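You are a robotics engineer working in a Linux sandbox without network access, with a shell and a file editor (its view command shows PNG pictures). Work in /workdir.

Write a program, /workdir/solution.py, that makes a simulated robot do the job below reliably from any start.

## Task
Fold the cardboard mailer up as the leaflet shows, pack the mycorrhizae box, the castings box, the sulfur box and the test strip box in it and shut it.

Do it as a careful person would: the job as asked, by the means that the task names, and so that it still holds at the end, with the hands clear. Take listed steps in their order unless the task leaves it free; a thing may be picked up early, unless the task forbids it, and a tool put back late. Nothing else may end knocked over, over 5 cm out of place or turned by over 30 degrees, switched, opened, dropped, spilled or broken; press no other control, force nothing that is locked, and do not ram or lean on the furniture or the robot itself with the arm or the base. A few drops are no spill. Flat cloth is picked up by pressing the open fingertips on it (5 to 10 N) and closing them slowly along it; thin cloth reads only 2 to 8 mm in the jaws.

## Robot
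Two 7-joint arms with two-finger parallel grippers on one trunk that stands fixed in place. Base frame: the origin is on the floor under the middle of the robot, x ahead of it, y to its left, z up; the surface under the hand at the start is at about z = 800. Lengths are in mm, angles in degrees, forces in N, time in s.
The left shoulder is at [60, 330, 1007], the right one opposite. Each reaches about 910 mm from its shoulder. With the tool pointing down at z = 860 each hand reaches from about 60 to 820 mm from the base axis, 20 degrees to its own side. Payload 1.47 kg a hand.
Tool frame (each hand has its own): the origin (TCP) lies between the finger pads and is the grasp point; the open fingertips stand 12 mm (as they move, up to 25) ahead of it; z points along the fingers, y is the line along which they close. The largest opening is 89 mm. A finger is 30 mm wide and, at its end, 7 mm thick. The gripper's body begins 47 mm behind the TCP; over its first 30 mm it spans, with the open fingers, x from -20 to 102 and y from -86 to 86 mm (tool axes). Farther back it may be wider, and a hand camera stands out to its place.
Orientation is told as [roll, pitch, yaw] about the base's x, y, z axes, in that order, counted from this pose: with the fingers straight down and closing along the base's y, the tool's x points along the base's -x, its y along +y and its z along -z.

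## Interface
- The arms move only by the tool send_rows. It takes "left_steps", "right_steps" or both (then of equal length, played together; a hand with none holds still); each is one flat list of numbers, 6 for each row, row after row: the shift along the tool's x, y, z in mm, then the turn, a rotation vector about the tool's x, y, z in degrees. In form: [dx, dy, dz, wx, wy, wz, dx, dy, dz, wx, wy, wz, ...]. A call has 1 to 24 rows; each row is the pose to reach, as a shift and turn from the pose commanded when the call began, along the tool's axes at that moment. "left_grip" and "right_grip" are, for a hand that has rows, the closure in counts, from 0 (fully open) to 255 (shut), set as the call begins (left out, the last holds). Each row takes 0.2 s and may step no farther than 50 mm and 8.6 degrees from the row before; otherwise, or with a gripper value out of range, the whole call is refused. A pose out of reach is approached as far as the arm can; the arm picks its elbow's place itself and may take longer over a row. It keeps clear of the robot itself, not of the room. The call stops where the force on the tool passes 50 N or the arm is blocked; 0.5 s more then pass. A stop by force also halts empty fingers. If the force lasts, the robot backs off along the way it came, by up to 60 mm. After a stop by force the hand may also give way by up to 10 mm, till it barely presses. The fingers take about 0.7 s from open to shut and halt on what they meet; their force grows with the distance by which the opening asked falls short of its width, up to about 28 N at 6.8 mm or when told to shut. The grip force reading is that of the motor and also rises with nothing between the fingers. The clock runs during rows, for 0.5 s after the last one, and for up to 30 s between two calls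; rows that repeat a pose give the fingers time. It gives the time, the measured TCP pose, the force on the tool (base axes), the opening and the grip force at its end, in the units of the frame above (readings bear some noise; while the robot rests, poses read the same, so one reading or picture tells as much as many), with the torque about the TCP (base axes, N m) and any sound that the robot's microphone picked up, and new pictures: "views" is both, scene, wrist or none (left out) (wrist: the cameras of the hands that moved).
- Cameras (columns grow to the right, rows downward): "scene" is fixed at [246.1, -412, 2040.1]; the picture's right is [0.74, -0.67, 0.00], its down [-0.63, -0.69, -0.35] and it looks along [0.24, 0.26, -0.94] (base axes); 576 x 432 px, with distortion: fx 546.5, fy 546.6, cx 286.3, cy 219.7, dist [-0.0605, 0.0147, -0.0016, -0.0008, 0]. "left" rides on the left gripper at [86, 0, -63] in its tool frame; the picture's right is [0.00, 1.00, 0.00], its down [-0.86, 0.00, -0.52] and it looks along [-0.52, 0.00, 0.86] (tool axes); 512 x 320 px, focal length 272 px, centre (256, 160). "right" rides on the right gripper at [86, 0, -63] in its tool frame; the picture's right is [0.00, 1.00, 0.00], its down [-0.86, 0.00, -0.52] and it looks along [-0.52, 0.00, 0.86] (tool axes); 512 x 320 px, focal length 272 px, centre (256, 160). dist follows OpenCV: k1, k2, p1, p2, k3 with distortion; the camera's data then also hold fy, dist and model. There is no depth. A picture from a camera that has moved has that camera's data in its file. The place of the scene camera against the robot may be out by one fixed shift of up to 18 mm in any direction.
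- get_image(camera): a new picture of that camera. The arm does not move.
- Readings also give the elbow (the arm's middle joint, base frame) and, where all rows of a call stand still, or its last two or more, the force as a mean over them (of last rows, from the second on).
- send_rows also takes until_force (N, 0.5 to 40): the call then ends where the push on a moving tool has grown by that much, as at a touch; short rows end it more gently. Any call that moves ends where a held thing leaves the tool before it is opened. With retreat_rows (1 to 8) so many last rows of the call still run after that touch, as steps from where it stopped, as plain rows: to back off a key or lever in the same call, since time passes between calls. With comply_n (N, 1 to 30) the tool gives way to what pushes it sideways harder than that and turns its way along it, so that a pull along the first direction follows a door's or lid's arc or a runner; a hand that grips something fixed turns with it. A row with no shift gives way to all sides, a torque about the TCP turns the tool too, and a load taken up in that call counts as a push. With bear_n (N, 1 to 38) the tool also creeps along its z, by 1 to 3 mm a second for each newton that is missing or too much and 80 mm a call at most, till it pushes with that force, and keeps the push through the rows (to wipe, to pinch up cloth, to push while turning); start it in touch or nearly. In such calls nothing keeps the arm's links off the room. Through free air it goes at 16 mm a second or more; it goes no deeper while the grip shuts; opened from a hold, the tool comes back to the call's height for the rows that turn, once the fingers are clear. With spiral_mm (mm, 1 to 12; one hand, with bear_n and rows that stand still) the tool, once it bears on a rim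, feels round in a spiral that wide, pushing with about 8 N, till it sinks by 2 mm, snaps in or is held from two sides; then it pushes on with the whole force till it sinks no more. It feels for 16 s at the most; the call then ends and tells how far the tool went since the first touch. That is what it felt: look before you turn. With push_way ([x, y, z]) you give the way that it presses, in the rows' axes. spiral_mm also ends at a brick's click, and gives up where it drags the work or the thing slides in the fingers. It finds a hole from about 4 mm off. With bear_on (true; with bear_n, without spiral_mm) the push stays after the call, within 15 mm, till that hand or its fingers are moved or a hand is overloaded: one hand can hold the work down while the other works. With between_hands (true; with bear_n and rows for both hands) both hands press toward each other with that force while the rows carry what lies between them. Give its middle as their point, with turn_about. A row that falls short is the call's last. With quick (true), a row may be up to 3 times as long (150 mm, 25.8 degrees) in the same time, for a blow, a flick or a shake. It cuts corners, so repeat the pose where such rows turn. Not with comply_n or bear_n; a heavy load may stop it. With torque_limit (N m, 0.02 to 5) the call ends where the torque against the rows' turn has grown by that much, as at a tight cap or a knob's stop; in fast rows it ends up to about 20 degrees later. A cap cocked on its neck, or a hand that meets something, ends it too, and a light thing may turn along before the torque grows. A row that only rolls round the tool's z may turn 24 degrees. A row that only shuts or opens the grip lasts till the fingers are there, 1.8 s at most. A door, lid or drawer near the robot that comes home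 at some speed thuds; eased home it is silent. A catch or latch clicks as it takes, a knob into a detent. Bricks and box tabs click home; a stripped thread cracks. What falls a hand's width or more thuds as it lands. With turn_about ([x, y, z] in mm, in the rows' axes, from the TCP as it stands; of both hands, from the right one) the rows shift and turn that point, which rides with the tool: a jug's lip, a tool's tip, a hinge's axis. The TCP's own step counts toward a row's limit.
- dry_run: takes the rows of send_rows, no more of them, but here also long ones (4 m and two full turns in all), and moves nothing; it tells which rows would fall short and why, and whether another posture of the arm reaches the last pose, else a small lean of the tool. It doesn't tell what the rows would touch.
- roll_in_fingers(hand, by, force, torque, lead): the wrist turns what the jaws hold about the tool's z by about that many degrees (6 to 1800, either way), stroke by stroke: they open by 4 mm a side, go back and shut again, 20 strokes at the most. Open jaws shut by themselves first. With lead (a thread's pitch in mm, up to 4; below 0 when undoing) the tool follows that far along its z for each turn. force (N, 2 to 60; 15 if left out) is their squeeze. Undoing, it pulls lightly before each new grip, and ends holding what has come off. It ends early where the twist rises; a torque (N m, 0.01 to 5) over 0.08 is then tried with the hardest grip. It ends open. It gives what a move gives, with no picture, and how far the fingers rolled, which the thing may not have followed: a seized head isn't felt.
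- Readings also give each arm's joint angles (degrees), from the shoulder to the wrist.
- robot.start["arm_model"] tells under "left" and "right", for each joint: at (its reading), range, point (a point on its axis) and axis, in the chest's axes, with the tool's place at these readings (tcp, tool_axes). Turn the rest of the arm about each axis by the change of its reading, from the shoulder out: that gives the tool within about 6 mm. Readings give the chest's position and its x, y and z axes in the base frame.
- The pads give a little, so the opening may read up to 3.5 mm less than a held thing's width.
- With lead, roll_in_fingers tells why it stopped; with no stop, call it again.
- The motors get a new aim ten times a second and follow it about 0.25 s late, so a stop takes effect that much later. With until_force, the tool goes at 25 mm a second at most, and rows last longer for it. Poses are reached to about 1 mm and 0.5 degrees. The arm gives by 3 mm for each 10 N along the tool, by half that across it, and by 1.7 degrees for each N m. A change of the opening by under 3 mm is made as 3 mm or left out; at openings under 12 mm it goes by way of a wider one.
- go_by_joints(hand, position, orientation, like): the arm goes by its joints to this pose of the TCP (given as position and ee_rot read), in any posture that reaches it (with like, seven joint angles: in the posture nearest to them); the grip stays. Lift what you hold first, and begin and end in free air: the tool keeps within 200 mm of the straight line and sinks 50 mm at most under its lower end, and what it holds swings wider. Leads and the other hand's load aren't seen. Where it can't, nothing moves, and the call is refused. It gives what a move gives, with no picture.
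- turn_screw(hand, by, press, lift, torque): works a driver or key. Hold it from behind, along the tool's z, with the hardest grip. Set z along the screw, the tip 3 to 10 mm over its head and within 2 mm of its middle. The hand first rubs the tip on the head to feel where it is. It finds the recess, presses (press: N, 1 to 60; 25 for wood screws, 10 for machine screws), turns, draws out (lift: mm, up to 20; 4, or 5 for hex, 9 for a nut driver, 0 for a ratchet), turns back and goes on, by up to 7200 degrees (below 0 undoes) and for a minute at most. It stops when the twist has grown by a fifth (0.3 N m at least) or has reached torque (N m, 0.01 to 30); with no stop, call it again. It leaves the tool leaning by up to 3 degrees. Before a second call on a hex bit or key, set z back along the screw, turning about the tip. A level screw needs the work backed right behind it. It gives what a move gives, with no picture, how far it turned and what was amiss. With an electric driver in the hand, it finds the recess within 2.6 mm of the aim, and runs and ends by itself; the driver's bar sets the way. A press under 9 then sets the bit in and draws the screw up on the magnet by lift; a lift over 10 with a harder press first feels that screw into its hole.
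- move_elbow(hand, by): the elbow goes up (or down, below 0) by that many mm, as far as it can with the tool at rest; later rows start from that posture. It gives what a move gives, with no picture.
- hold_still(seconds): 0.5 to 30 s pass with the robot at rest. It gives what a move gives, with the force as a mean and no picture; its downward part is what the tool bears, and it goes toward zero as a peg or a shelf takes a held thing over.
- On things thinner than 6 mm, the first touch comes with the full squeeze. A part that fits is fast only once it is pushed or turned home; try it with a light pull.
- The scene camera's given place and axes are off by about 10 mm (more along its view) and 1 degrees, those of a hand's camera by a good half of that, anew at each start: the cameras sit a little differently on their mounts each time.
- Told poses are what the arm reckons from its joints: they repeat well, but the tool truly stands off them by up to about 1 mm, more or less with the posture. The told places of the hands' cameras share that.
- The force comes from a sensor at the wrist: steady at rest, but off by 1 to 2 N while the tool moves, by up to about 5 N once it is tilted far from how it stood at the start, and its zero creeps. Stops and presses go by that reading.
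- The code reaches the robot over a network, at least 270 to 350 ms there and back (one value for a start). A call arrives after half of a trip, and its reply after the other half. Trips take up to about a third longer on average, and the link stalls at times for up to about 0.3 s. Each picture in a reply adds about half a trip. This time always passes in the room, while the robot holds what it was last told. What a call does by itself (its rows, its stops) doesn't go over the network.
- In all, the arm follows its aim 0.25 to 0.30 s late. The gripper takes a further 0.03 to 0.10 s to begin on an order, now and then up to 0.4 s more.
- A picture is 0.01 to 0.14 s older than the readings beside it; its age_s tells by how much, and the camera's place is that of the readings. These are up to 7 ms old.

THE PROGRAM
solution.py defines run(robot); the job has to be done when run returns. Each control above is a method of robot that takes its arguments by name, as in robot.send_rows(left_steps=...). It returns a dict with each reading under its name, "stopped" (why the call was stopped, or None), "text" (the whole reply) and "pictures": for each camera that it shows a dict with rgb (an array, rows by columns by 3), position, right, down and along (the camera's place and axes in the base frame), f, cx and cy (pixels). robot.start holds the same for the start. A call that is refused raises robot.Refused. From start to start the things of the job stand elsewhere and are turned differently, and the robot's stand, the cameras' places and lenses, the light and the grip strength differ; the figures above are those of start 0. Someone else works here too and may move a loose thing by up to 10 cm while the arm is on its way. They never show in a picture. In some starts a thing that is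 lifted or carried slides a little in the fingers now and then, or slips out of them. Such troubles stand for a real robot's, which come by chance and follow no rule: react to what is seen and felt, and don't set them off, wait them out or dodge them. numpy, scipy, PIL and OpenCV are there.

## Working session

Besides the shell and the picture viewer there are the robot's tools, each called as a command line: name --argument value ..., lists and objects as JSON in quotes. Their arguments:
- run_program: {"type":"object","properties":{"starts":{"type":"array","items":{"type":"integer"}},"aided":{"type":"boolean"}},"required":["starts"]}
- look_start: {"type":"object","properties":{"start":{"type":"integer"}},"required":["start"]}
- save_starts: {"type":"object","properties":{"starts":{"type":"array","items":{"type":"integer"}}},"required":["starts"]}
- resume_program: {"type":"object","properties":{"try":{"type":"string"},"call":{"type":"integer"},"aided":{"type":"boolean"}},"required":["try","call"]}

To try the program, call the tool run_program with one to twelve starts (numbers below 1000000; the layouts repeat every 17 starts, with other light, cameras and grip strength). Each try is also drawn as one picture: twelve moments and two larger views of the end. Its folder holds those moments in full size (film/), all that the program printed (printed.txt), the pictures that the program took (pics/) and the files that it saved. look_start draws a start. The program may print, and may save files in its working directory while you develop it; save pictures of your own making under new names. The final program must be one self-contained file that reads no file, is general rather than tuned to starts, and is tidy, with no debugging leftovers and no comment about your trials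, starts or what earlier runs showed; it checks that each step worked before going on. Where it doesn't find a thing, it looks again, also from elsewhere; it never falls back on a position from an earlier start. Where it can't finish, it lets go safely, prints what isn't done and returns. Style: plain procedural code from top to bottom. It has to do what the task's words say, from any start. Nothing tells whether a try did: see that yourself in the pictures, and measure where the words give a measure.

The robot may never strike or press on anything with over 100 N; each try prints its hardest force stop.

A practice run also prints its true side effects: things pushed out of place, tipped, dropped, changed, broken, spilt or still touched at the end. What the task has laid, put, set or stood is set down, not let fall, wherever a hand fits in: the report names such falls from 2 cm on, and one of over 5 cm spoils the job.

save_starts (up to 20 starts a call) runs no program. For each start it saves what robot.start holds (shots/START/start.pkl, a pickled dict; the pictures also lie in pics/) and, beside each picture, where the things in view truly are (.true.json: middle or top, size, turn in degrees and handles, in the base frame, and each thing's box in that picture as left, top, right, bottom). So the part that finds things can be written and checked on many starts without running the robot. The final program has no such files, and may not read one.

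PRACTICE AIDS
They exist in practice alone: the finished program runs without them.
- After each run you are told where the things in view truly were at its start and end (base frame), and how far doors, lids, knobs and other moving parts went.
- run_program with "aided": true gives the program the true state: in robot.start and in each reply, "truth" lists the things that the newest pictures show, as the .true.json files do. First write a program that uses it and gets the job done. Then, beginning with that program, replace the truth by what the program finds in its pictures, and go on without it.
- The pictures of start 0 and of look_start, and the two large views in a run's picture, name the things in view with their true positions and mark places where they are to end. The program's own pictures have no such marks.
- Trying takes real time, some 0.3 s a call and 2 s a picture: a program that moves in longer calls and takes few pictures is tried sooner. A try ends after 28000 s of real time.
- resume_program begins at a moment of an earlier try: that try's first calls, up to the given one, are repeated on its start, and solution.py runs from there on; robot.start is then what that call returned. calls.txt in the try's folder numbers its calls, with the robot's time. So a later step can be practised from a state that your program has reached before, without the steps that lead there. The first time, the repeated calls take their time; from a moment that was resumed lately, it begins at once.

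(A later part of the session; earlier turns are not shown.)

```bash
cd /workdir; ls; ls dev; cat dev/base.py; cat dev/exp.py; cat dev/prim.py; cat dev/e1.py
```

```text
dev
pics
runs
shots
solution.py
start0
v
base.py
c1.py
e1.py
e2.py
exp.py
geo_fit.py
gm.py
model.py
mont.py
prim.py
rect.py
true_poses.npy
import numpy as np, cv2, json, time
from scipy.spatial.transform import Rotation as Rot
from PIL import Image

R0 = np.diag([-1.0, 1.0, -1.0])
CMD = {}
LAST = {}

def rpy(r, p, y):
    return Rot.from_euler('xyz', [r, p, y], degrees=True).as_matrix() @ R0

def to_rpy(R):
    return Rot.from_matrix(R @ R0.T).as_euler('xyz', degrees=True)

def meas(r, h):
    return np.array(r[h + '_position'], float), rpy(*r[h + '_ee_rot'])

def init(robot):
    LAST['r'] = robot.start
    for h in ('left', 'right'):
        CMD[h] = meas(robot.start, h)

def interp(a, b, step, turn):
    rv = Rot.from_matrix(a[1].T @ b[1]).as_rotvec()
    n = max(1, int(np.ceil(max(np.linalg.norm(b[0] - a[0]) / step, np.degrees(np.linalg.norm(rv)) / turn))))
    return [(a[0] + (b[0] - a[0]) * k / n, a[1] @ Rot.from_rotvec(rv * k / n).as_matrix()) for k in range(1, n + 1)]

def rows_of(h, poses):
    p0, Q = CMD[h]
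    out = []
    for p, R in poses:
        out += list(Q.T @ (p - p0)) + list(np.degrees(Rot.from_matrix(Q.T @ R).as_rotvec()))
    return [float(round(v, 3)) for v in out]

def move(robot, left=None, right=None, step=40, turn=8, views='none', **kw):
    paths = {}
    for h, w in (('left', left), ('right', right)):
        if w is None: continue
        if isinstance(w, tuple): w = [w]
        cur = CMD[h]; path = []
        for p, R in w:
            t = (np.array(p, float), R)
            path += interp(cur, t, step, turn); cur = t
        paths[h] = path
    n = max(len(p) for p in paths.values())
    for h in paths: paths[h] += [paths[h][-1]] * (n - len(paths[h]))
    for i in range(0, n, 24):
        a = dict(kw)
        for h in paths: a[h + '_steps'] = rows_of(h, paths[h][i:i + 24])
        if i + 24 >= n and views != 'none': a['views'] = views
        r = robot.send_rows(**a)
        LAST['r'] = r
        note = [l for l in r['text'].split('\n') if l and not l.startswith(('t:', 'left_', 'right_', 'chest', 'left joints', 'right joints', 'stops so far')) and 'changed by as much' not in l and 'held thing left' not in l]
        if note: print('   NOTE', ' '.join(note)[:330], [r[h + '_joint angles'] for h in paths])
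        if r['stopped']:
            for h in paths: CMD[h] = meas(r, h)
            return r
        for h in paths: CMD[h] = paths[h][i:i + 24][-1]
    return r

from scipy.optimize import least_squares
SIDE = {'left': 1, 'right': -1}
def fk(robot, h, q):
    m = robot.start['arm_model'][h] if 'arm_model' in robot.start else MODEL[h]
    R, t, pts = np.eye(3), np.zeros(3), []
    for a, p, d in zip(m['axis'], m['point'], np.radians(np.array(q) - m['at'])):
        p = np.array(p); pts.append(R @ p + t)
        Q = cv2.Rodrigues(np.array(a) * d)[0]
        R, t = R @ Q, R @ (p - Q @ p) + t
    C, c = np.array(robot.start['chest axes']).T, np.array(robot.start['chest position'])
    return C @ (R @ m['tcp'] + t) + c, C @ R @ np.array(m['tool_axes']).T, np.array(pts) @ C.T + c
def ik(robot, h, pose, out=90):
    s = SIDE[h]
    az = np.degrees(np.arctan2(330 - s * pose[0][1], pose[0][0] - 60))
    yaw = s * to_rpy(pose[1])[2]
    q0 = np.array([az - 15, 10, 20, 110, 0, 80, np.clip((az + yaw + 25) % 360 - 195, -170, 170)])
    def res(q):
        p, R, J = fk(robot, h, q)
        n = np.cross([0, 0, s], J[4] - J[0]); n /= np.linalg.norm(n)
        return np.r_[p - pose[0], 200 * cv2.Rodrigues(R.T @ pose[1])[0].ravel(), 0.02 * ((J[3] - J[0]) @ n - out), 0.003 * (q - q0)]
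    lim = np.array([[-170, -110, -170, 3, -170, -90, -168], [170, 112, 170, 175, 170, 172, 168]], float)
    f = least_squares(res, np.clip(q0, lim[0] + 1, lim[1] - 1), bounds=lim)
    return f.x, np.linalg.norm(f.fun[:6])
def jump(robot, h, pose, out=90):
    q, e = ik(robot, h, pose, out)
    r = robot.go_by_joints(hand=h, position=[float(x) for x in pose[0]], orientation=[float(x) for x in to_rpy(pose[1])], like=[float(x) for x in q])
    if e > 2 or np.abs(q - r[h + '_joint angles']).max() > 10: print('   jump', h, np.round(q), round(e, 1), r[h + '_joint angles'])
    LAST['r'] = r; CMD[h] = meas(r, h)
    return r

MF = {}
def set_frame(x, y, yaw):
    MF['p'] = np.array([x, y, 800.0]); MF['R'] = Rot.from_euler('z', yaw, degrees=True).as_matrix(); MF['yaw'] = yaw
def frame_truth(robot):
    for t in robot.start['truth']:
        if t['name'] == 'cardboard mailer': set_frame(t['centre'][0], t['centre'][1], t['yaw'] + 90)
def tip(u, v, z, yaw=0, tu=0, tv=0, off=(0, 0, 25)):
    """tu: the handle leans toward +u; tv: toward +v."""
    a = np.array([np.tan(np.radians(tu)), np.tan(np.radians(tv)), 1.0]); a /= np.linalg.norm(a)
    ax = np.cross([0, 0, 1.0], a); s = np.linalg.norm(ax)
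    L = Rot.from_rotvec(ax / s * np.arctan2(s, a[2])).as_matrix() if s > 1e-9 else np.eye(3)
    R = MF['R'] @ L @ rpy(0, 0, yaw)
    return (MF['p'] + MF['R'] @ np.array([u, v, z], float) - R @ np.array(off, float), R)
def where(r, h, off=(0, 0, 25)):
    p, R = meas(r, h)
    return MF['R'].T @ (p + R @ np.array(off, float) - MF['p'])
SH = {'front wall': 'F', 'back wall': 'B', 'lid': 'LID', 'tuck flap': 'TUCK'}
def angles(r):
    out = []
    for t in r.get('truth', []):
        n = t['name'].replace('cardboard mailer ', '')
        if 'now' in t and abs(t['now']) > 0.5:
            out.append('%s=%g' % (SH.get(n, ''.join(w[0] for w in n.split())), round(t['now'], 1)))
        if t['name'] == 'cardboard mailer':
            out.append('@%s %d tilt%d' % ([int(c) for c in t['centre']], t['yaw'] + 90, t['tilt']))
    return ' '.join(sorted(out))
def log(tag, r):
    s = '%-10s t=%.0f' % (tag, r['t'])
    for h in ('left', 'right'):
        s += ' | %s %s F%s w%.0f' % (h[0].upper(), fmt(where(r, h)), fmt(MF['R'].T @ np.array(r[h + '_force'])), r[h + '_width'])
    extra = [l for l in r['text'].split('\n') if l and not l.startswith(('t:', 'left_', 'right_', 'chest', 'left joints', 'right joints'))]
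    print(s, '|', angles(r), ' '.join(e.replace('the force on the tool changed by as much as was asked','touch').split('; the commanded')[0] for e in extra))

def fmt(a):
    return '(' + ','.join('%.1f' % x for x in a) + ')'
def ext(w):
    return float(np.interp(w, [0, 7.7, 19.2, 37.2, 54.4, 72.4, 89.2], [25, 25.4, 25.9, 25.0, 22.6, 18.3, 11.5]))
def grip(w):
    return int(round(np.interp(w, [0, 7.7, 19.2, 37.2, 54.4, 72.4, 89.2], [255, 230, 200, 150, 100, 50, 0])))
def sc(a): return np.sin(np.radians(a)), np.cos(np.radians(a))
def lg(t, r, h='right', off=(0, 0, 25)):
    print('%-7s' % t, fmt(where(r, h, off)), 'F' + fmt(MF['R'].T @ np.array(r[h + '_force'])), 'w%.0f' % r[h + '_width'], angles(r), (r['stopped'] or '')[:60], r.get('sound', '') or '')
def hold(robot, h, u, v, yaw, tu, tv, w=72, n=25):
    o = (0, 0, ext(w))
    move(robot, **{h: tip(u, v, 12, yaw, tu, tv, o), h + '_grip': grip(w)})
    move(robot, **{h: tip(u, v, -2, yaw, tu, tv, o)}, until_force=5, step=2)
    return move(robot, **{h: [CMD[h]] * 4}, bear_n=n, bear_on=True)
def up(robot, h, dz):
    CMD[h] = (CMD[h][0], CMD[h][1])
    return move(robot, **{h: (CMD[h][0] + [0, 0, dz], CMD[h][1])})
def settle(h):
    m = meas(LAST['r'], h)
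    if np.linalg.norm(m[0] - CMD[h][0]) > 8: print(LAST['r']['text']); raise SystemExit
    CMD[h] = m
def reframe(r):
    for t in r['truth']:
        if t['name'] == 'cardboard mailer': set_frame(t['centre'][0], t['centre'][1], t['yaw'] + 90)
def hold(robot, h, u, v, yaw, tu, tv, w=72, n=25, z=12):
    o = (0, 0, ext(w))
    move(robot, **{h: tip(u, v, z, yaw, tu, tv, o), h + '_grip': grip(w)})
    settle(h)
    move(robot, **{h: tip(u, v, 0, yaw, tu, tv, o)}, step=4)
    r = move(robot, **{h: [CMD[h]] * 5}, bear_n=n, bear_on=True); lg('hold', r, h, o)
    return r
def lift(robot, h, d=120):
    p, R = CMD[h]
    r = move(robot, **{h: (p - R[:, 2] * 25, R)}, step=8); CMD[h] = meas(r, h)
    return move(robot, **{h: (CMD[h][0] - R[:, 2] * (d - 25), R)})
def lidpose(a, s=-1):
    # upper corner of the closed fingers under the wing
    sn, c = sc(a); rad = np.interp(a, [20, 60], [120, 110])
    lean = np.interp(a, [12, 35], [50, 65]); v = np.interp(a, [12, 20, 40], [108, 104, 88])
    gap = 1.5 + 9 * sn + (118 - v) / np.tan(np.radians(lean)) * max(c, 0)
    return tip(51.5 + rad * c + gap * sn, s * v, max(1.5 + rad * sn - gap * c, 26), s * 90, 0, s * lean, (15, 0, 25))
def earpose(s, e, th, al, rho=30):
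    sw, cw = sc(th); er = np.array([e * cw, 0, sw]); en = np.array([-e * sw, 0, cw]); eo = np.array([0, s, 0.])
    sa, ca = sc(al); d = ca * eo + sa * en; n = -sa * eo + ca * en
    gap = 1.5 + 7 * abs(ca) + 12 * abs(sa)
    p = np.array([e * 51.5, s * 85, 1.5]) + rho * d - gap * n + np.interp(al, [-20, 0, 60], [32, 26, 18]) * er
    tu = np.interp(al, [0, 90, 150], [(90 - th) * 0.8, 0, -15 if e > 0 else 10]) * e
    return tip(*p, s * 90, tu, s * np.interp(al, [0, 90, 150], [45, 40, 30]))
def chainpose(s, a, bend=35, u=-10):
    d = np.interp(a, [20, 60], [38, 25])
    # closed fingers behind the inner wall, outer wall at angle a
    B = np.array([88.3, 1.5]) + 53 * np.array(sc(a)[::-1]); C = B + 6.7 * np.array(sc(a + bend / 2)[::-1])
    sn, c = sc(a + bend); p = C + d * np.array([c, sn]) + 8.5 * np.array([sn, -c])
    return tip(u, s * p[0], max(p[1], 6), 0, 0, s * 33)
def rollpose(s, x, z, lean, w, u=-10):
    # x: inward distance of the outer pad's tip from the outer crease
    return tip(u, s * (88.3 - x), z, 0, 0, s * lean, (0, s * w / 2, ext(w)))
def trick(robot, h, edge, out, rad, pre, yaw, fs, top, w=45, lean2=30, da=4):
    oa = (0, fs * w / 2, ext(w)); d = out = np.array(out, float)
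    def at(q, z, lean=6): return tip(q[0], q[1], z, yaw, lean * out[0], lean * out[1], oa)
    e = np.array(edge, float)
    move(robot, **{h: [at(e + 5 * out, 60), at(e + 5 * out, 8)], h + '_grip': grip(w)}); settle(h)
    r = move(robot, **{h: at(e + 5 * out, -1.0)}, step=3); lg('table', r, h, oa)
    def arc(a):
        s, c = sc(a); return at(e - d * rad + d * (rad - pre) * c, -1.0 + (rad - pre) * s, np.interp(a, [20, top], [6, lean2]))
    r = move(robot, **{h: arc(0)}, step=3); lg('pre', r, h, oa)
    r = move(robot, **{h: [arc(a) for a in np.arange(da, 21, da)]}); lg('arc', r, h, oa)
    r = move(robot, **{h: [arc(a) for a in np.arange(20 + da, top + 1, da)]}); lg('arc', r, h, oa)
    q = where(r, h, oa)
    s, c = sc(top * 0.4)
    r = move(robot, **{h: [arc(a) for a in np.arange(top, top * 0.6, -da)] + [at(e + 12 * out, rad * s, lean2)]}, step=8); lg('off', r, h, oa)
    return r

def drag(robot, x, y, yaw):
    H = ('left', 'right')
    def both(u, v, z): return {h: tip(u, SIDE[h] * v, z, SIDE[h] * 90) for h in H}
    for h in H: jump(robot, h, both(70, 175, 150)[h])
    move(robot, **both(68, 160, 10), left_grip=255, right_grip=255)
    for h in H: settle(h)
    r = move(robot, **both(68, 160, -0.8), step=3); lg('down', r, 'left'); lg('down', r)
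    r = move(robot, **both(59.5, 154.5, -0.8), step=3)
    a = np.r_[MF['p'][:2], MF['yaw']]; b = np.array([x, y, yaw]); P = {h: [] for h in H}
    for k in np.linspace(0, 1, 16)[1:]:
        set_frame(*(a + (b - a) * np.array([k, min(1, 2 * k), min(1, 1.3 * k)])))
        for h in H: P[h].append(both(59.5, 154.5, -0.8)[h])
    r = move(robot, **P, step=8); lg('pulled', r, 'left'); lg('pulled', r)
    r = move(robot, **{h: [both(66, 158, 2)[h], both(66, 175, 120)[h]] for h in H}, views='both'); lg('up', r); reframe(r)
    o = (0, 0, ext(72))
    jump(robot, 'right', tip(-125, -220, 170, -90)); jump(robot, 'left', tip(78, 10, 150, 180, 15, 0, o))

def front(robot):
    hold(robot, 'left', 78, 10, 180, 15, 0, n=25)
    trick(robot, 'right', (-104.8, -30), (-1, 0), 156, 7, -90, -1, 62, da=2, lean2=32)
    def push(a, rr=40, gap=8.5):
        s, c = sc(a)
        return tip(-52 - rr * c - gap * s, -30, 1.5 + rr * s - gap * c, -90, -np.interp(a, [30, 90, 140], [40, 40, 30]))
    r = move(robot, right=[tip(-115, -30, 16, -90, -35), push(30)], right_grip=255, step=8); lg('under', r)
    r = lift(robot, 'left', 80); lg('lift', r)
    r = move(robot, left=tip(10, 0, 70, 180, 18, 0))
    r = hold(robot, 'left', 10, 0, 180, 18, 0, n=25, z=45)
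    r = move(robot, right=[push(b) for b in range(30, 151, 10)]); lg('push', r)
    r = move(robot, right=[push(b) for b in range(140, 49, -10)] + [tip(-120, -30, 60, -90, -40), tip(-100, -180, 130, -90)], views='both'); lg('rel', r); reframe(r)

def back(robot):
    o = (0, 0, ext(72))
    lift(robot, 'left', 130)
    jump(robot, 'left', tip(-15, 0, 130, 0, -15, 0, o))
    r = hold(robot, 'left', -15, 0, 0, -15, 0, n=25, z=45)
    p = lidpose(10); out = MF['R'] @ np.array([0, -1., 0])
    r = move(robot, right=[tip(60, -200, 130, -90, 0, -50), (p[0] + 40 * out + [0, 0, 50], p[1]), (p[0] + 25 * out, p[1]), p], step=20); lg('under', r)
    r = move(robot, right=[lidpose(a) for a in range(15, 61, 5)]); lg('arc', r)
    r = move(robot, right=[lidpose(a) for a in range(65, 91, 5)]); lg('arc', r)
    r = move(robot, right=[lidpose(a) for a in range(95, 116, 5)], views='both'); lg('arc', r)
    p = lidpose(35)
    r = move(robot, right=[lidpose(a) for a in range(110, 34, -5)] + [(p[0] + 70 * out + [0, 0, 30], p[1])], views='both'); lg('rel', r); reframe(r)

def ears(robot, s, thF=60, thB=50):
    W, H = ('right', 'left') if s < 0 else ('left', 'right')
    for e, th in ((1, thB), (-1, thF)):
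        p = earpose(s, e, th, -20); out = MF['R'] @ np.array([0, s, 0.5])
        r = move(robot, **{W: [(p[0] + 50 * out + [0, 0, 70], p[1]), (p[0] + 40 * out, p[1]), p], W + '_grip': 255}, step=25)
        r = move(robot, **{W: [earpose(s, e, th, a) for a in range(-10, 161, 10)]}, views='both'); lg('ear', r, W)
        p = earpose(s, e, th, 50)
        r = move(robot, **{W: [earpose(s, e, th, a) for a in range(150, 49, -10)] + [(p[0] + 40 * out + [0, 0, 60], p[1])]}); lg('rel', r, W)

def side(robot, s):
    W, H = ('right', 'left') if s < 0 else ('left', 'right')
    jump(robot, W, tip(-28, s * 200, 150, 0))
    trick(robot, W, (-28, s * 198.5), (0, s), 54, 8, 0, s, 80, lean2=30, da=5)
    r = move(robot, **{W: [tip(-10, s * 215, 30, 0, 0, s * 33), chainpose(s, 0, 25)], W + '_grip': 255}, step=6); lg('under', r, W)
    r = move(robot, **{W: [chainpose(s, a) for a in range(0, 41, 8)]}); lg('chain', r, W)
    r = move(robot, **{W: [chainpose(s, a) for a in range(48, 81, 8)]}, views='both'); lg('chain', r, W)
    w = 32
    r = move(robot, **{W: rollpose(s, -30, 60, 30, w), W + '_grip': grip(w)}, step=5); lg('open', r, W)
    for x, z, l, w in ((-15, 55, 30, 32), (-2, 47, 30, 32), (-2, 30, 15, 32), (-2, 14, 0, 32), (-2, 14, 0, 20), (-2, 14, 0, 8), (-2, 14, 0, 0)):
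        r = move(robot, **{W: [rollpose(s, x, z, l, max(w, 9))] * (1 if w > 30 else 4), W + '_grip': grip(w)}, step=4, turn=4, views='both' if w == 0 else 'none'); lg('roll', r, W)
    r = move(robot, **{W: [rollpose(s, -10, 14, 0, 30)] * 3, W + '_grip': grip(30)}, step=4); lg('open', r, W)
    r = move(robot, **{W: rollpose(s, -10, 120, 0, 30)}, views='both'); lg('up', r, W)

def run(robot):
    init(robot); frame_truth(robot)
    drag(robot, 515, 25, 0); front(robot); back(robot)
    lift(robot, 'left', 150); o = (0, 0, ext(50))
    jump(robot, 'left', tip(0, 35, 170, 270, 0, 20, o))
    r = hold(robot, 'left', 0, 35, 270, 0, 20, w=50); lg('held', r, 'left')
    ears(robot, -1); side(robot, -1)
```

```bash
cd /workdir; cat dev/model.py; cat dev/c1.py; cat runs/027_start9/calls.txt | tail -80; cat runs/027_start9/printed.txt | tail -60
```

```text
# kinematic model of mailer + gripper for clearance checks (mailer frame, table at z=0)
import numpy as np, cv2
from scipy.spatial.transform import Rotation as Rot
from scipy.spatial import cKDTree
def arcpts():
    return [(105.5, 77), (108, 85), (113, 93), (121, 101), (131, 109), (140, 114), (148, 118)]
def panels():
    P = {}
    P['base'] = (None, None, None, [(-51.6, -88.3), (51.5, -88.3), (51.5, 88.3), (-51.6, 88.3)])
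    P['F'] = ('base', (-51.6, 0), (0, 1, 0), [(-51.6, -85), (-104.7, -85), (-104.7, 85), (-51.6, 85)])
    P['B'] = ('base', (51.5, 0), (0, -1, 0), [(51.5, -85), (104.6, -85), (104.6, 85), (51.5, 85)])
    P['LID'] = ('B', (104.6, 0), (0, -1, 0), [(104.6, -77), (203.8, -77), (203.8, 77), (104.6, 77)])
    P['TUCK'] = ('LID', (203.8, 0), (0, -1, 0), [(203.8, -71), (238, -71), (250, -59), (250, 59), (238, 71), (203.8, 71)])
    for s, n in ((1, 'l'), (-1, 'r')):
        ax = (s, 0, 0); m = lambda q: [(a, s * b) for a, b in q]
        ear = [(53.5, 85), (53.5, 127), (57, 131), (87, 131), (101, 100), (101, 85)]
        P[n + 'fe'] = ('F', (0, s * 85), ax, m([(-a, b) for a, b in ear]))
        P[n + 'be'] = ('B', (0, s * 85), ax, m(ear))
        P[n + 'ow'] = ('base', (0, s * 88.3), ax, m([(-52.5, 88.3), (52.5, 88.3), (52.5, 141.3), (-52.5, 141.3)]))
        P[n + 'wt'] = (n + 'ow', (0, s * 141.3), ax, m([(-49, 141.3), (49, 141.3), (49, 148), (-49, 148)]))
        P[n + 'iw'] = (n + 'wt', (0, s * 148), ax, m([(-49, 148), (49, 148), (46.5, 198.5), (-46.5, 198.5)]))
        P[n + 'lw'] = ('LID', (0, s * 77), ax, m(arcpts() + [(180, 118), (196, 77)]))
    return P
PAN = panels()
def frames(ang):
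    T = {}
    for n, (par, piv, ax, poly) in PAN.items():
        if par is None: T[n] = (np.eye(3), np.zeros(3)); continue
        R = Rot.from_rotvec(np.array(ax) * np.radians(ang.get(n, 0))).as_matrix(); c = np.array([piv[0], piv[1], 1.5])
        Rp, tp = T[par]; T[n] = (Rp @ R, Rp @ (c - R @ c) + tp)
    return T
def box(x, y, z, d=3.0):
    g = [np.linspace(a, b, max(2, int(abs(b - a) / d) + 1)) for a, b in (x, y, z)]
    G = np.stack(np.meshgrid(*g, indexing='ij'), -1)
    m = np.ones(G.shape[:3], bool); m[1:-1, 1:-1, 1:-1] = False
    return G[m]
def ext(w): return float(np.interp(w, [0, 7.7, 19.2, 37.2, 54.4, 72.4, 89.2], [25, 25.4, 25.9, 25.0, 22.6, 18.3, 11.5]))
_G = {}
def gripper(w):
    w = round(w)
    if w in _G: return _G[w]
    e = ext(w); parts = {}
    for s, n in ((1, '+'), (-1, '-')):
        f = np.vstack([box((-15, 15), (w / 2, w / 2 + 7), (e - 39, e), 2), box((-8, 8), (w / 2 + 7, w / 2 + 13), (e - 39, e - 9), 2)])
        ky, kz = 54 + 32 * w / 89, -37 - 28 * w / 89
        a = np.array([0, w / 2 + 13, e - 30]); b = np.array([0, ky, kz]); c = np.array([0, 52, -85]); d = np.array([0, w / 2 + 4, e - 42]); g = np.array([0, 20, -50])
        k = np.vstack([np.linspace(p, q, 20) + [x, 0, 0] for x in (-8, 0, 8) for p, q in ((a, b), (b, c), (d, g))])
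        parts['fing' + n] = f * [1, s, 1]; parts['knuck' + n] = k * [1, s, 1]
    B = box((-1, 1), (-52, 52), (-155, -47), 0.25 * 16); B = np.vstack([B + [0, 0, 0], box((-1, 1), (-52, 52), (-155, -47), 4)])
    zs = np.arange(-155, -46, 4.); out = []
    for z in zs:
        hx = np.interp(z, [-155, -47], [38, 24]); out.append(box((-hx, hx), (-52, 52), (z, z + .1), 4) if z > -50 else np.vstack([box((-hx, hx), (y, y + .1), (z, z + .1), 4) for y in (-52, 52)] + [box((x, x + .1), (-52, 52), (z, z + .1), 4) for x in (-hx, hx)]))
    parts['body'] = np.vstack(out)
    parts['xbox'] = box((-58, -35), (-20, 20), (-125, -85), 4)
    parts['cam'] = np.vstack([box((75, 112), (-15, 15), (-98, -63), 4), box((24, 75), (-8, 8), (-98, -80), 4)])
    t = np.radians(np.arange(0, 360, 8)); parts['wrist'] = np.vstack([np.stack([46 * np.cos(t), 46 * np.sin(t), t * 0 + z], 1) for z in np.arange(-290, -150, 6.)])
    _G[w] = parts; return parts
def pdist(pts, poly):
    q = np.array(poly, float); p = pts[:, :2]; d = np.full(len(p), 1e9); ins = np.zeros(len(p), bool)
    for a, b in zip(q, np.roll(q, -1, 0)):
        t = np.clip((p - a) @ (b - a) / ((b - a) @ (b - a)), 0, 1); d = np.minimum(d, np.linalg.norm(p - a - t[:, None] * (b - a), axis=1))
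        if a[1] != b[1]: ins ^= ((a[1] > p[:, 1]) != (b[1] > p[:, 1])) & (p[:, 0] < a[0] + (p[:, 1] - a[1]) * (b[0] - a[0]) / (b[1] - a[1]))
    d[ins] = 0; h = np.abs(pts[:, 2] - 1.5) - 1.5
    return np.where(d > 0, np.hypot(d, np.maximum(h, 0)), h)
def clear(pose, w, ang, other=None, lim=10):
    p, R = pose; p = p - [0, 0, 800]; T = frames(ang); res = []
    for gn, G in gripper(w).items():
        W = G @ R.T + p
        res.append((W[:, 2].min(), gn, 'table'))
        if W[np.abs(W[:, 1]) > 215, 2].size: res.append((W[np.abs(W[:, 1]) > 215, 2].min() - 20, gn, 'boxes'))
        for n, (Rp, tp) in T.items(): res.append((pdist((W - tp) @ Rp, PAN[n][3]).min(), gn, n))
        if other:
            for on, O in gripper(other[1]).items():
                res.append((cKDTree(O @ other[0][1].T + other[0][0] - [0, 0, 800]).query(W, distance_upper_bound=60)[0].min() - 2, gn, 'H.' + on))
    return ' '.join('%s/%s=%.0f' % (g, n, d) for d, g, n in sorted(res) if d < lim)
import sys; sys.path.insert(0,'dev')
exec(open('dev/base.py').read()+open('dev/exp.py').read()+open('dev/prim.py').read())
from model import clear
set_frame(0,0,0)
H=(tip(-15,0,3,0,-15,0,(0,0,ext(72))),72)
for a in (10,15,20,30,45,60,90,110): print('lid',a,clear(lidpose(a),0,dict(F=58,B=max(a,18)),H,8))
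H=(tip(0,35,3,270,0,20,(0,0,ext(50))),50)
print(clear(*H,dict(F=58,B=50)))
for a in (0,10,20,40,60,80): print('chain',a,clear(chainpose(-1,a),0,dict(F=60,B=55,row=a,rwt=17,riw=17,rfe=75,rbe=75),H,8))
for x,z,l,w,b in ((-2,47,30,32,90),(-2,30,15,32,130),(-2,14,0,32,150)): print('roll',x,z,clear(rollpose(-1,x,z,l,w),w,dict(F=65,B=65,row=90,rwt=b/2,riw=b/2,rfe=90,rbe=90),H,30))
1 3.5 s go_by_joints
2 6.7 s go_by_joints
3 9.1 s send_rows
4 10.8 s send_rows
5 12.4 s send_rows
6 17.9 s send_rows
7 19.7 s send_rows
8 23.2 s go_by_joints
9 26.2 s go_by_joints
10 28.0 s send_rows
11 29.6 s send_rows
12 31.5 s send_rows
13 34.3 s send_rows
14 36.0 s send_rows
15 37.7 s send_rows
16 40.5 s send_rows
17 45.6 s send_rows
18 51.4 s send_rows
19 54.7 s send_rows
20 56.4 s send_rows
21 58.5 s send_rows
22 60.1 s send_rows
23 61.1 s send_rows
24 64.9 s send_rows
25 66.7 s send_rows
26 70.1 s send_rows
27 74.4 s send_rows
28 76.2 s send_rows
29 77.8 s send_rows
30 82.2 s go_by_joints
31 84.4 s send_rows
32 88.1 s send_rows
33 90.1 s send_rows
34 95.2 s send_rows
35 98.1 s send_rows
36 100.1 s send_rows
37 102.0 s send_rows
38 107.5 s send_rows
39 109.2 s send_rows
40 110.8 s send_rows
41 116.5 s go_by_joints
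42 118.1 s send_rows
43 120.3 s send_rows
44 122.2 s send_rows
45 126.1 s send_rows
46 130.6 s send_rows
47 135.3 s send_rows
48 139.5 s send_rows
49 144.1 s send_rows
50 148.0 s send_rows
51 150.6 s go_by_joints
52 152.5 s send_rows
53 154.1 s send_rows
54 155.9 s send_rows
55 157.6 s send_rows
56 161.3 s send_rows
57 164.7 s send_rows
58 168.0 s send_rows
59 170.1 s send_rows
60 171.9 s send_rows
61 174.1 s send_rows
62 175.8 s send_rows
63 177.4 s send_rows
64 179.8 s send_rows
65 181.8 s send_rows
66 184.1 s send_rows
67 186.4 s send_rows
68 189.5 s send_rows
69 193.4 s send_rows
70 195.2 s send_rows
down    (68.2,160.7,0.5) F(0.2,-0.3,0.7) w0 @[599, 67, 801] -10 tilt0  
down    (68.4,-160.3,-0.3) F(-0.1,-0.0,0.2) w0 @[599, 67, 801] -10 tilt0  
pulled  (59.5,153.9,0.3) F(0.0,0.2,0.3) w0 @[517, 29, 802] 1 tilt0  
pulled  (60.2,-154.7,-0.2) F(0.2,0.1,0.0) w0 @[517, 29, 802] 1 tilt0  
up      (66.7,-174.7,120.4) F(0.0,0.1,-0.1) w0 @[517, 29, 802] 1 tilt0  
hold    (77.6,8.8,5.6) F(-3.5,4.0,26.4) w74 @[517, 29, 802] 1 tilt0  
table   (-110.0,-30.1,0.2) F(-0.3,-0.7,2.8) w45 @[517, 29, 802] 1 tilt0  
pre     (-102.8,-29.5,-0.1) F(-9.3,-2.2,5.7) w47 @[517, 29, 802] 1 tilt0  
arc     (-94.4,-30.2,47.9) F(-9.0,-1.8,1.0) w46 @[519, 29, 815] 1 tilt15 B=15 F=7.3  
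arc     (-19.8,-30.1,129.6) F(-1.9,-0.3,-0.5) w45 @[543, 29, 846] 1 tilt59 B=59 F=5 low=2.3 row=2  
off     (-116.5,-30.4,65.3) F(-0.1,0.2,-0.1) w45 @[523, 29, 824] 1 tilt25 B=25.1 F=1.3 low=1.6 row=1.5  
under   (-90.4,-30.1,13.4) F(-0.4,-0.1,-0.1) w0 @[523, 29, 824] 1 tilt25 B=24.8 F=1.3 low=1.6 row=1.5  
lift    (-90.5,-30.2,13.1) F(-0.4,-0.1,-0.2) w0 @[523, 29, 824] 1 tilt25 B=24.8 F=1.3 row=1.3  
hold    (9.8,-1.7,10.0) F(-5.4,3.9,26.0) w74 @[518, 28, 808] 1 tilt7 B=24.4 F=21.9 low=1.8 row=1.8  
push    (-22.0,-28.9,30.7) F(-4.7,-0.3,2.7) w0 @[518, 28, 801] 2 tilt0 B=23.9 F=135.4 lfe=-1.6 rfe=-1.6  
rel     (-100.1,-179.5,128.9) F(-0.2,0.2,0.1) w0 @[518, 28, 801] 2 tilt0 B=23.9 F=69.2 lfe=-1.3 rfe=-1.3  
hold    (-14.6,-1.2,5.1) F(-7.5,7.8,25.4) w75 @[518, 28, 801] 2 tilt0 B=23.9 F=69.2 lfe=-1.3 rfe=-1.3  
under   (171.5,-117.3,13.5) F(-0.3,0.1,0.1) w0 @[518, 28, 801] 2 tilt0 B=23.9 F=69.2 lfe=-1.3 rfe=-1.3  
arc     (120.7,-93.8,74.0) F(1.4,-0.2,-0.8) w0 @[518, 28, 801] 2 tilt0 B=52.4 F=69.2 LID=4.8 lfe=-1.3 rfe=-1.3 rlw=11.8  
arc     (62.6,-94.0,96.9) F(1.6,0.6,-0.5) w0 @[519, 28, 801] 1 tilt0 B=86.8 F=69.2 LID=6.1 lfe=-1.3 rfe=-1.3 rlw=8.1  
arc     (15.0,-95.1,91.7) F(3.5,-0.2,0.6) w0 @[519, 28, 801] 1 tilt0 B=105.6 F=69.2 LID=3.1 lfe=-1.3 rfe=-1.3 rlw=39  
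rel     (156.9,-166.0,69.6) F(-0.1,0.2,0.0) w0 @[519, 28, 801] 1 tilt0 B=50.2 F=69.2 lfe=-1.3 rfe=-1.3 rlw=17.3  
hold    (0.0,34.9,6.7) F(-8.1,7.1,23.6) w52 @[519, 28, 801] 1 tilt0 B=49.9 F=69.1 LID=1 lfe=-1.3 rlw=17.2  
held    (-0.0,34.3,5.0) F(-8.1,7.1,23.6) w52 @[519, 28, 801] 1 tilt0 B=49.9 F=69.1 LID=1 lfe=-1.3 rlw=17.2  
ear     (46.8,-60.5,29.5) F(-0.3,-0.3,0.4) w0 @[519, 27, 801] 1 tilt0 B=44.7 F=69.1 lfe=-1.3 rbe=145.5 rfe=-1.3 rlw=17.2  
rel     (54.8,-155.2,103.8) F(0.1,0.4,0.0) w0 @[519, 27, 801] 1 tilt0 B=44.6 F=69.1 lfe=-1.3 rbe=75.6 rlw=17.2  
ear     (-41.3,-60.9,28.7) F(0.8,-0.8,0.5) w0 @[519, 27, 801] 2 tilt0 B=44.6 F=58.6 lfe=-1.3 rbe=75.6 rfe=153.8  
rel     (-48.9,-156.1,104.6) F(-0.1,0.3,-0.1) w0 @[520, 27, 801] 2 tilt0 B=44.6 F=57.8 lfe=-1.3 rfe=80.9  
table   (-27.7,-204.4,0.0) F(0.8,-1.0,2.4) w45 @[520, 27, 801] 2 tilt0 B=44.6 F=57.8 lfe=-1.3 rfe=80.9  
pre     (-28.5,-199.0,-0.3) F(-1.8,-12.7,6.4) w47 @[520, 27, 801] 2 tilt0 B=44.6 F=57.8 lfe=-1.3 rfe=80.9  
arc     (-28.5,-197.0,13.7) F(-0.0,-13.1,2.6) w47 @[520, 27, 801] 2 tilt0 B=44.6 F=57.8 lfe=-1.3 rfe=80.9 riw=8.1 rwt=7.1  
arc     (-28.1,-154.1,44.6) F(-0.6,-1.4,0.6) w45 @[520, 27, 801] 2 tilt0 B=44.6 F=57.8 lfe=-1.3 rfe=80.9 riw=67.1 row=5.3 rwt=10.6  
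off     (-28.2,-211.0,28.7) F(0.2,0.3,0.0) w45 @[520, 27, 801] 2 tilt0 B=44.6 F=57.8 lfe=-1.3 rfe=80.9 riw=33.8 row=0.9 rwt=1.3  
under   (-6.8,-198.9,16.3) F(-6.9,-21.9,14.3) w0 @[521, 28, 801] 2 tilt0 B=44.6 F=57.8 lfe=-1.3 rfe=80.9 riw=35.1 rwt=-0.7  
chain   (-10.0,-150.1,69.4) F(-0.4,-1.1,-0.2) w0 @[521, 28, 801] 2 tilt0 B=44.6 F=57.8 lfe=-1.3 rfe=80.9 riw=60.4 row=20.5 rwt=9.1  
chain   (-10.2,-94.9,86.8) F(-0.3,-1.1,0.7) w0 @[521, 28, 801] 2 tilt0 B=44.6 F=57.8 lfe=-1.3 rbe=75.5 rfe=80.9 riw=67.8 row=51.7 rwt=10.7  
open    (-9.9,-105.8,68.9) F(1.4,-1.1,2.0) w32 @[521, 28, 801] 2 tilt0 B=44.6 F=57.8 lfe=-1.3 rbe=75.5 rfe=80.9 riw=85.1 row=30.9 rwt=10.7  
roll    (-10.4,-91.4,65.0) F(-1.1,-3.1,4.9) w32 @[521, 28, 801] 2 tilt0 B=44.3 F=57.8 lfe=-1.3 rbe=78.1 rfe=80.9 riw=102 row=38.4 rwt=10.7  
roll    (-10.6,-78.8,57.5) F(-2.4,-2.9,5.2) w34 @[521, 28, 801] 2 tilt0 B=44.6 F=57.8 lfe=-1.3 rbe=106.7 rfe=82 riw=100.3 row=61.4 rwt=10.7  
roll    (-10.3,-64.4,48.4) F(-3.3,10.0,20.8) w35 @[521, 28, 801] 2 tilt0 B=51.8 F=57.8 lfe=-1.3 rbe=130.5 rfe=82.9 riw=100.1 row=79.1 rwt=10  
roll    (-10.6,-52.4,39.1) F(-5.0,18.7,34.1) w36 @[521, 28, 801] 2 tilt0 B=72.7 F=57.8 lfe=-1.3 rbe=158.7 rfe=99.7 riw=100.1 row=95.4 rwt=9.6  
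roll    (-9.9,-52.7,40.2) F(-2.6,27.5,32.7) w24 @[522, 24, 801] 2 tilt0 B=72.4 F=57.8 lfe=-1.3 low=0.7 rbe=157.9 rfe=96.6 riw=101 row=93.8 rwt=9.4  
   NOTE stopped in row 5 (right hand): the arm was blocked; the commanded pose is now the measured one [[158.3, -33.6, -117.5, 110.1, -33.9, 54.0, -125.9]]
roll    (-9.1,-52.8,46.2) F(0.2,2.7,5.4) w16 @[522, 20, 801] 2 tilt0 B=63.6 F=57.8 lfe=-1.3 low=0.7 rbe=146.1 rfe=87.4 riw=102.3 row=86.6 rwt=9.1 stopped in row 5 (right hand): the arm was blocked; the comm 
   NOTE stopped in row 12 (right hand): the force on the tool passed its limit at 53 N (the readings are from after the stop); the commanded pose is now the measured one [[158.4, -34.0, -117.1, 109.3, -34.0, 54.8, -125.8]]
roll    (-8.0,-51.1,48.3) F(1.1,-0.1,3.0) w0 @[523, 20, 801] 2 tilt0 B=61.1 F=57.8 lfe=-1.3 low=0.7 rbe=141.4 rfe=86.1 riw=102.6 row=84.4 rwt=8.8 stopped in row 12 (right hand): the force on the tool passed 
open    (-9.4,-77.9,20.7) F(1.6,6.9,9.8) w35 @[523, 19, 801] 2 tilt0 B=50.8 F=59.4 lfe=-1.3 low=0.6 rbe=116.4 rfe=74.3 riw=103.9 row=65 rwt=9.6  
up      (-10.4,-84.5,93.8) F(-0.0,-0.2,0.1) w34 @[523, 19, 801] 2 tilt0 B=50.1 F=60.1 lfe=-1.3 low=0.6 rfe=71.2 riw=60.8 row=50.5 rwt=1.3 stopped in row 3 (right hand): the held thing left the tool; 
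```

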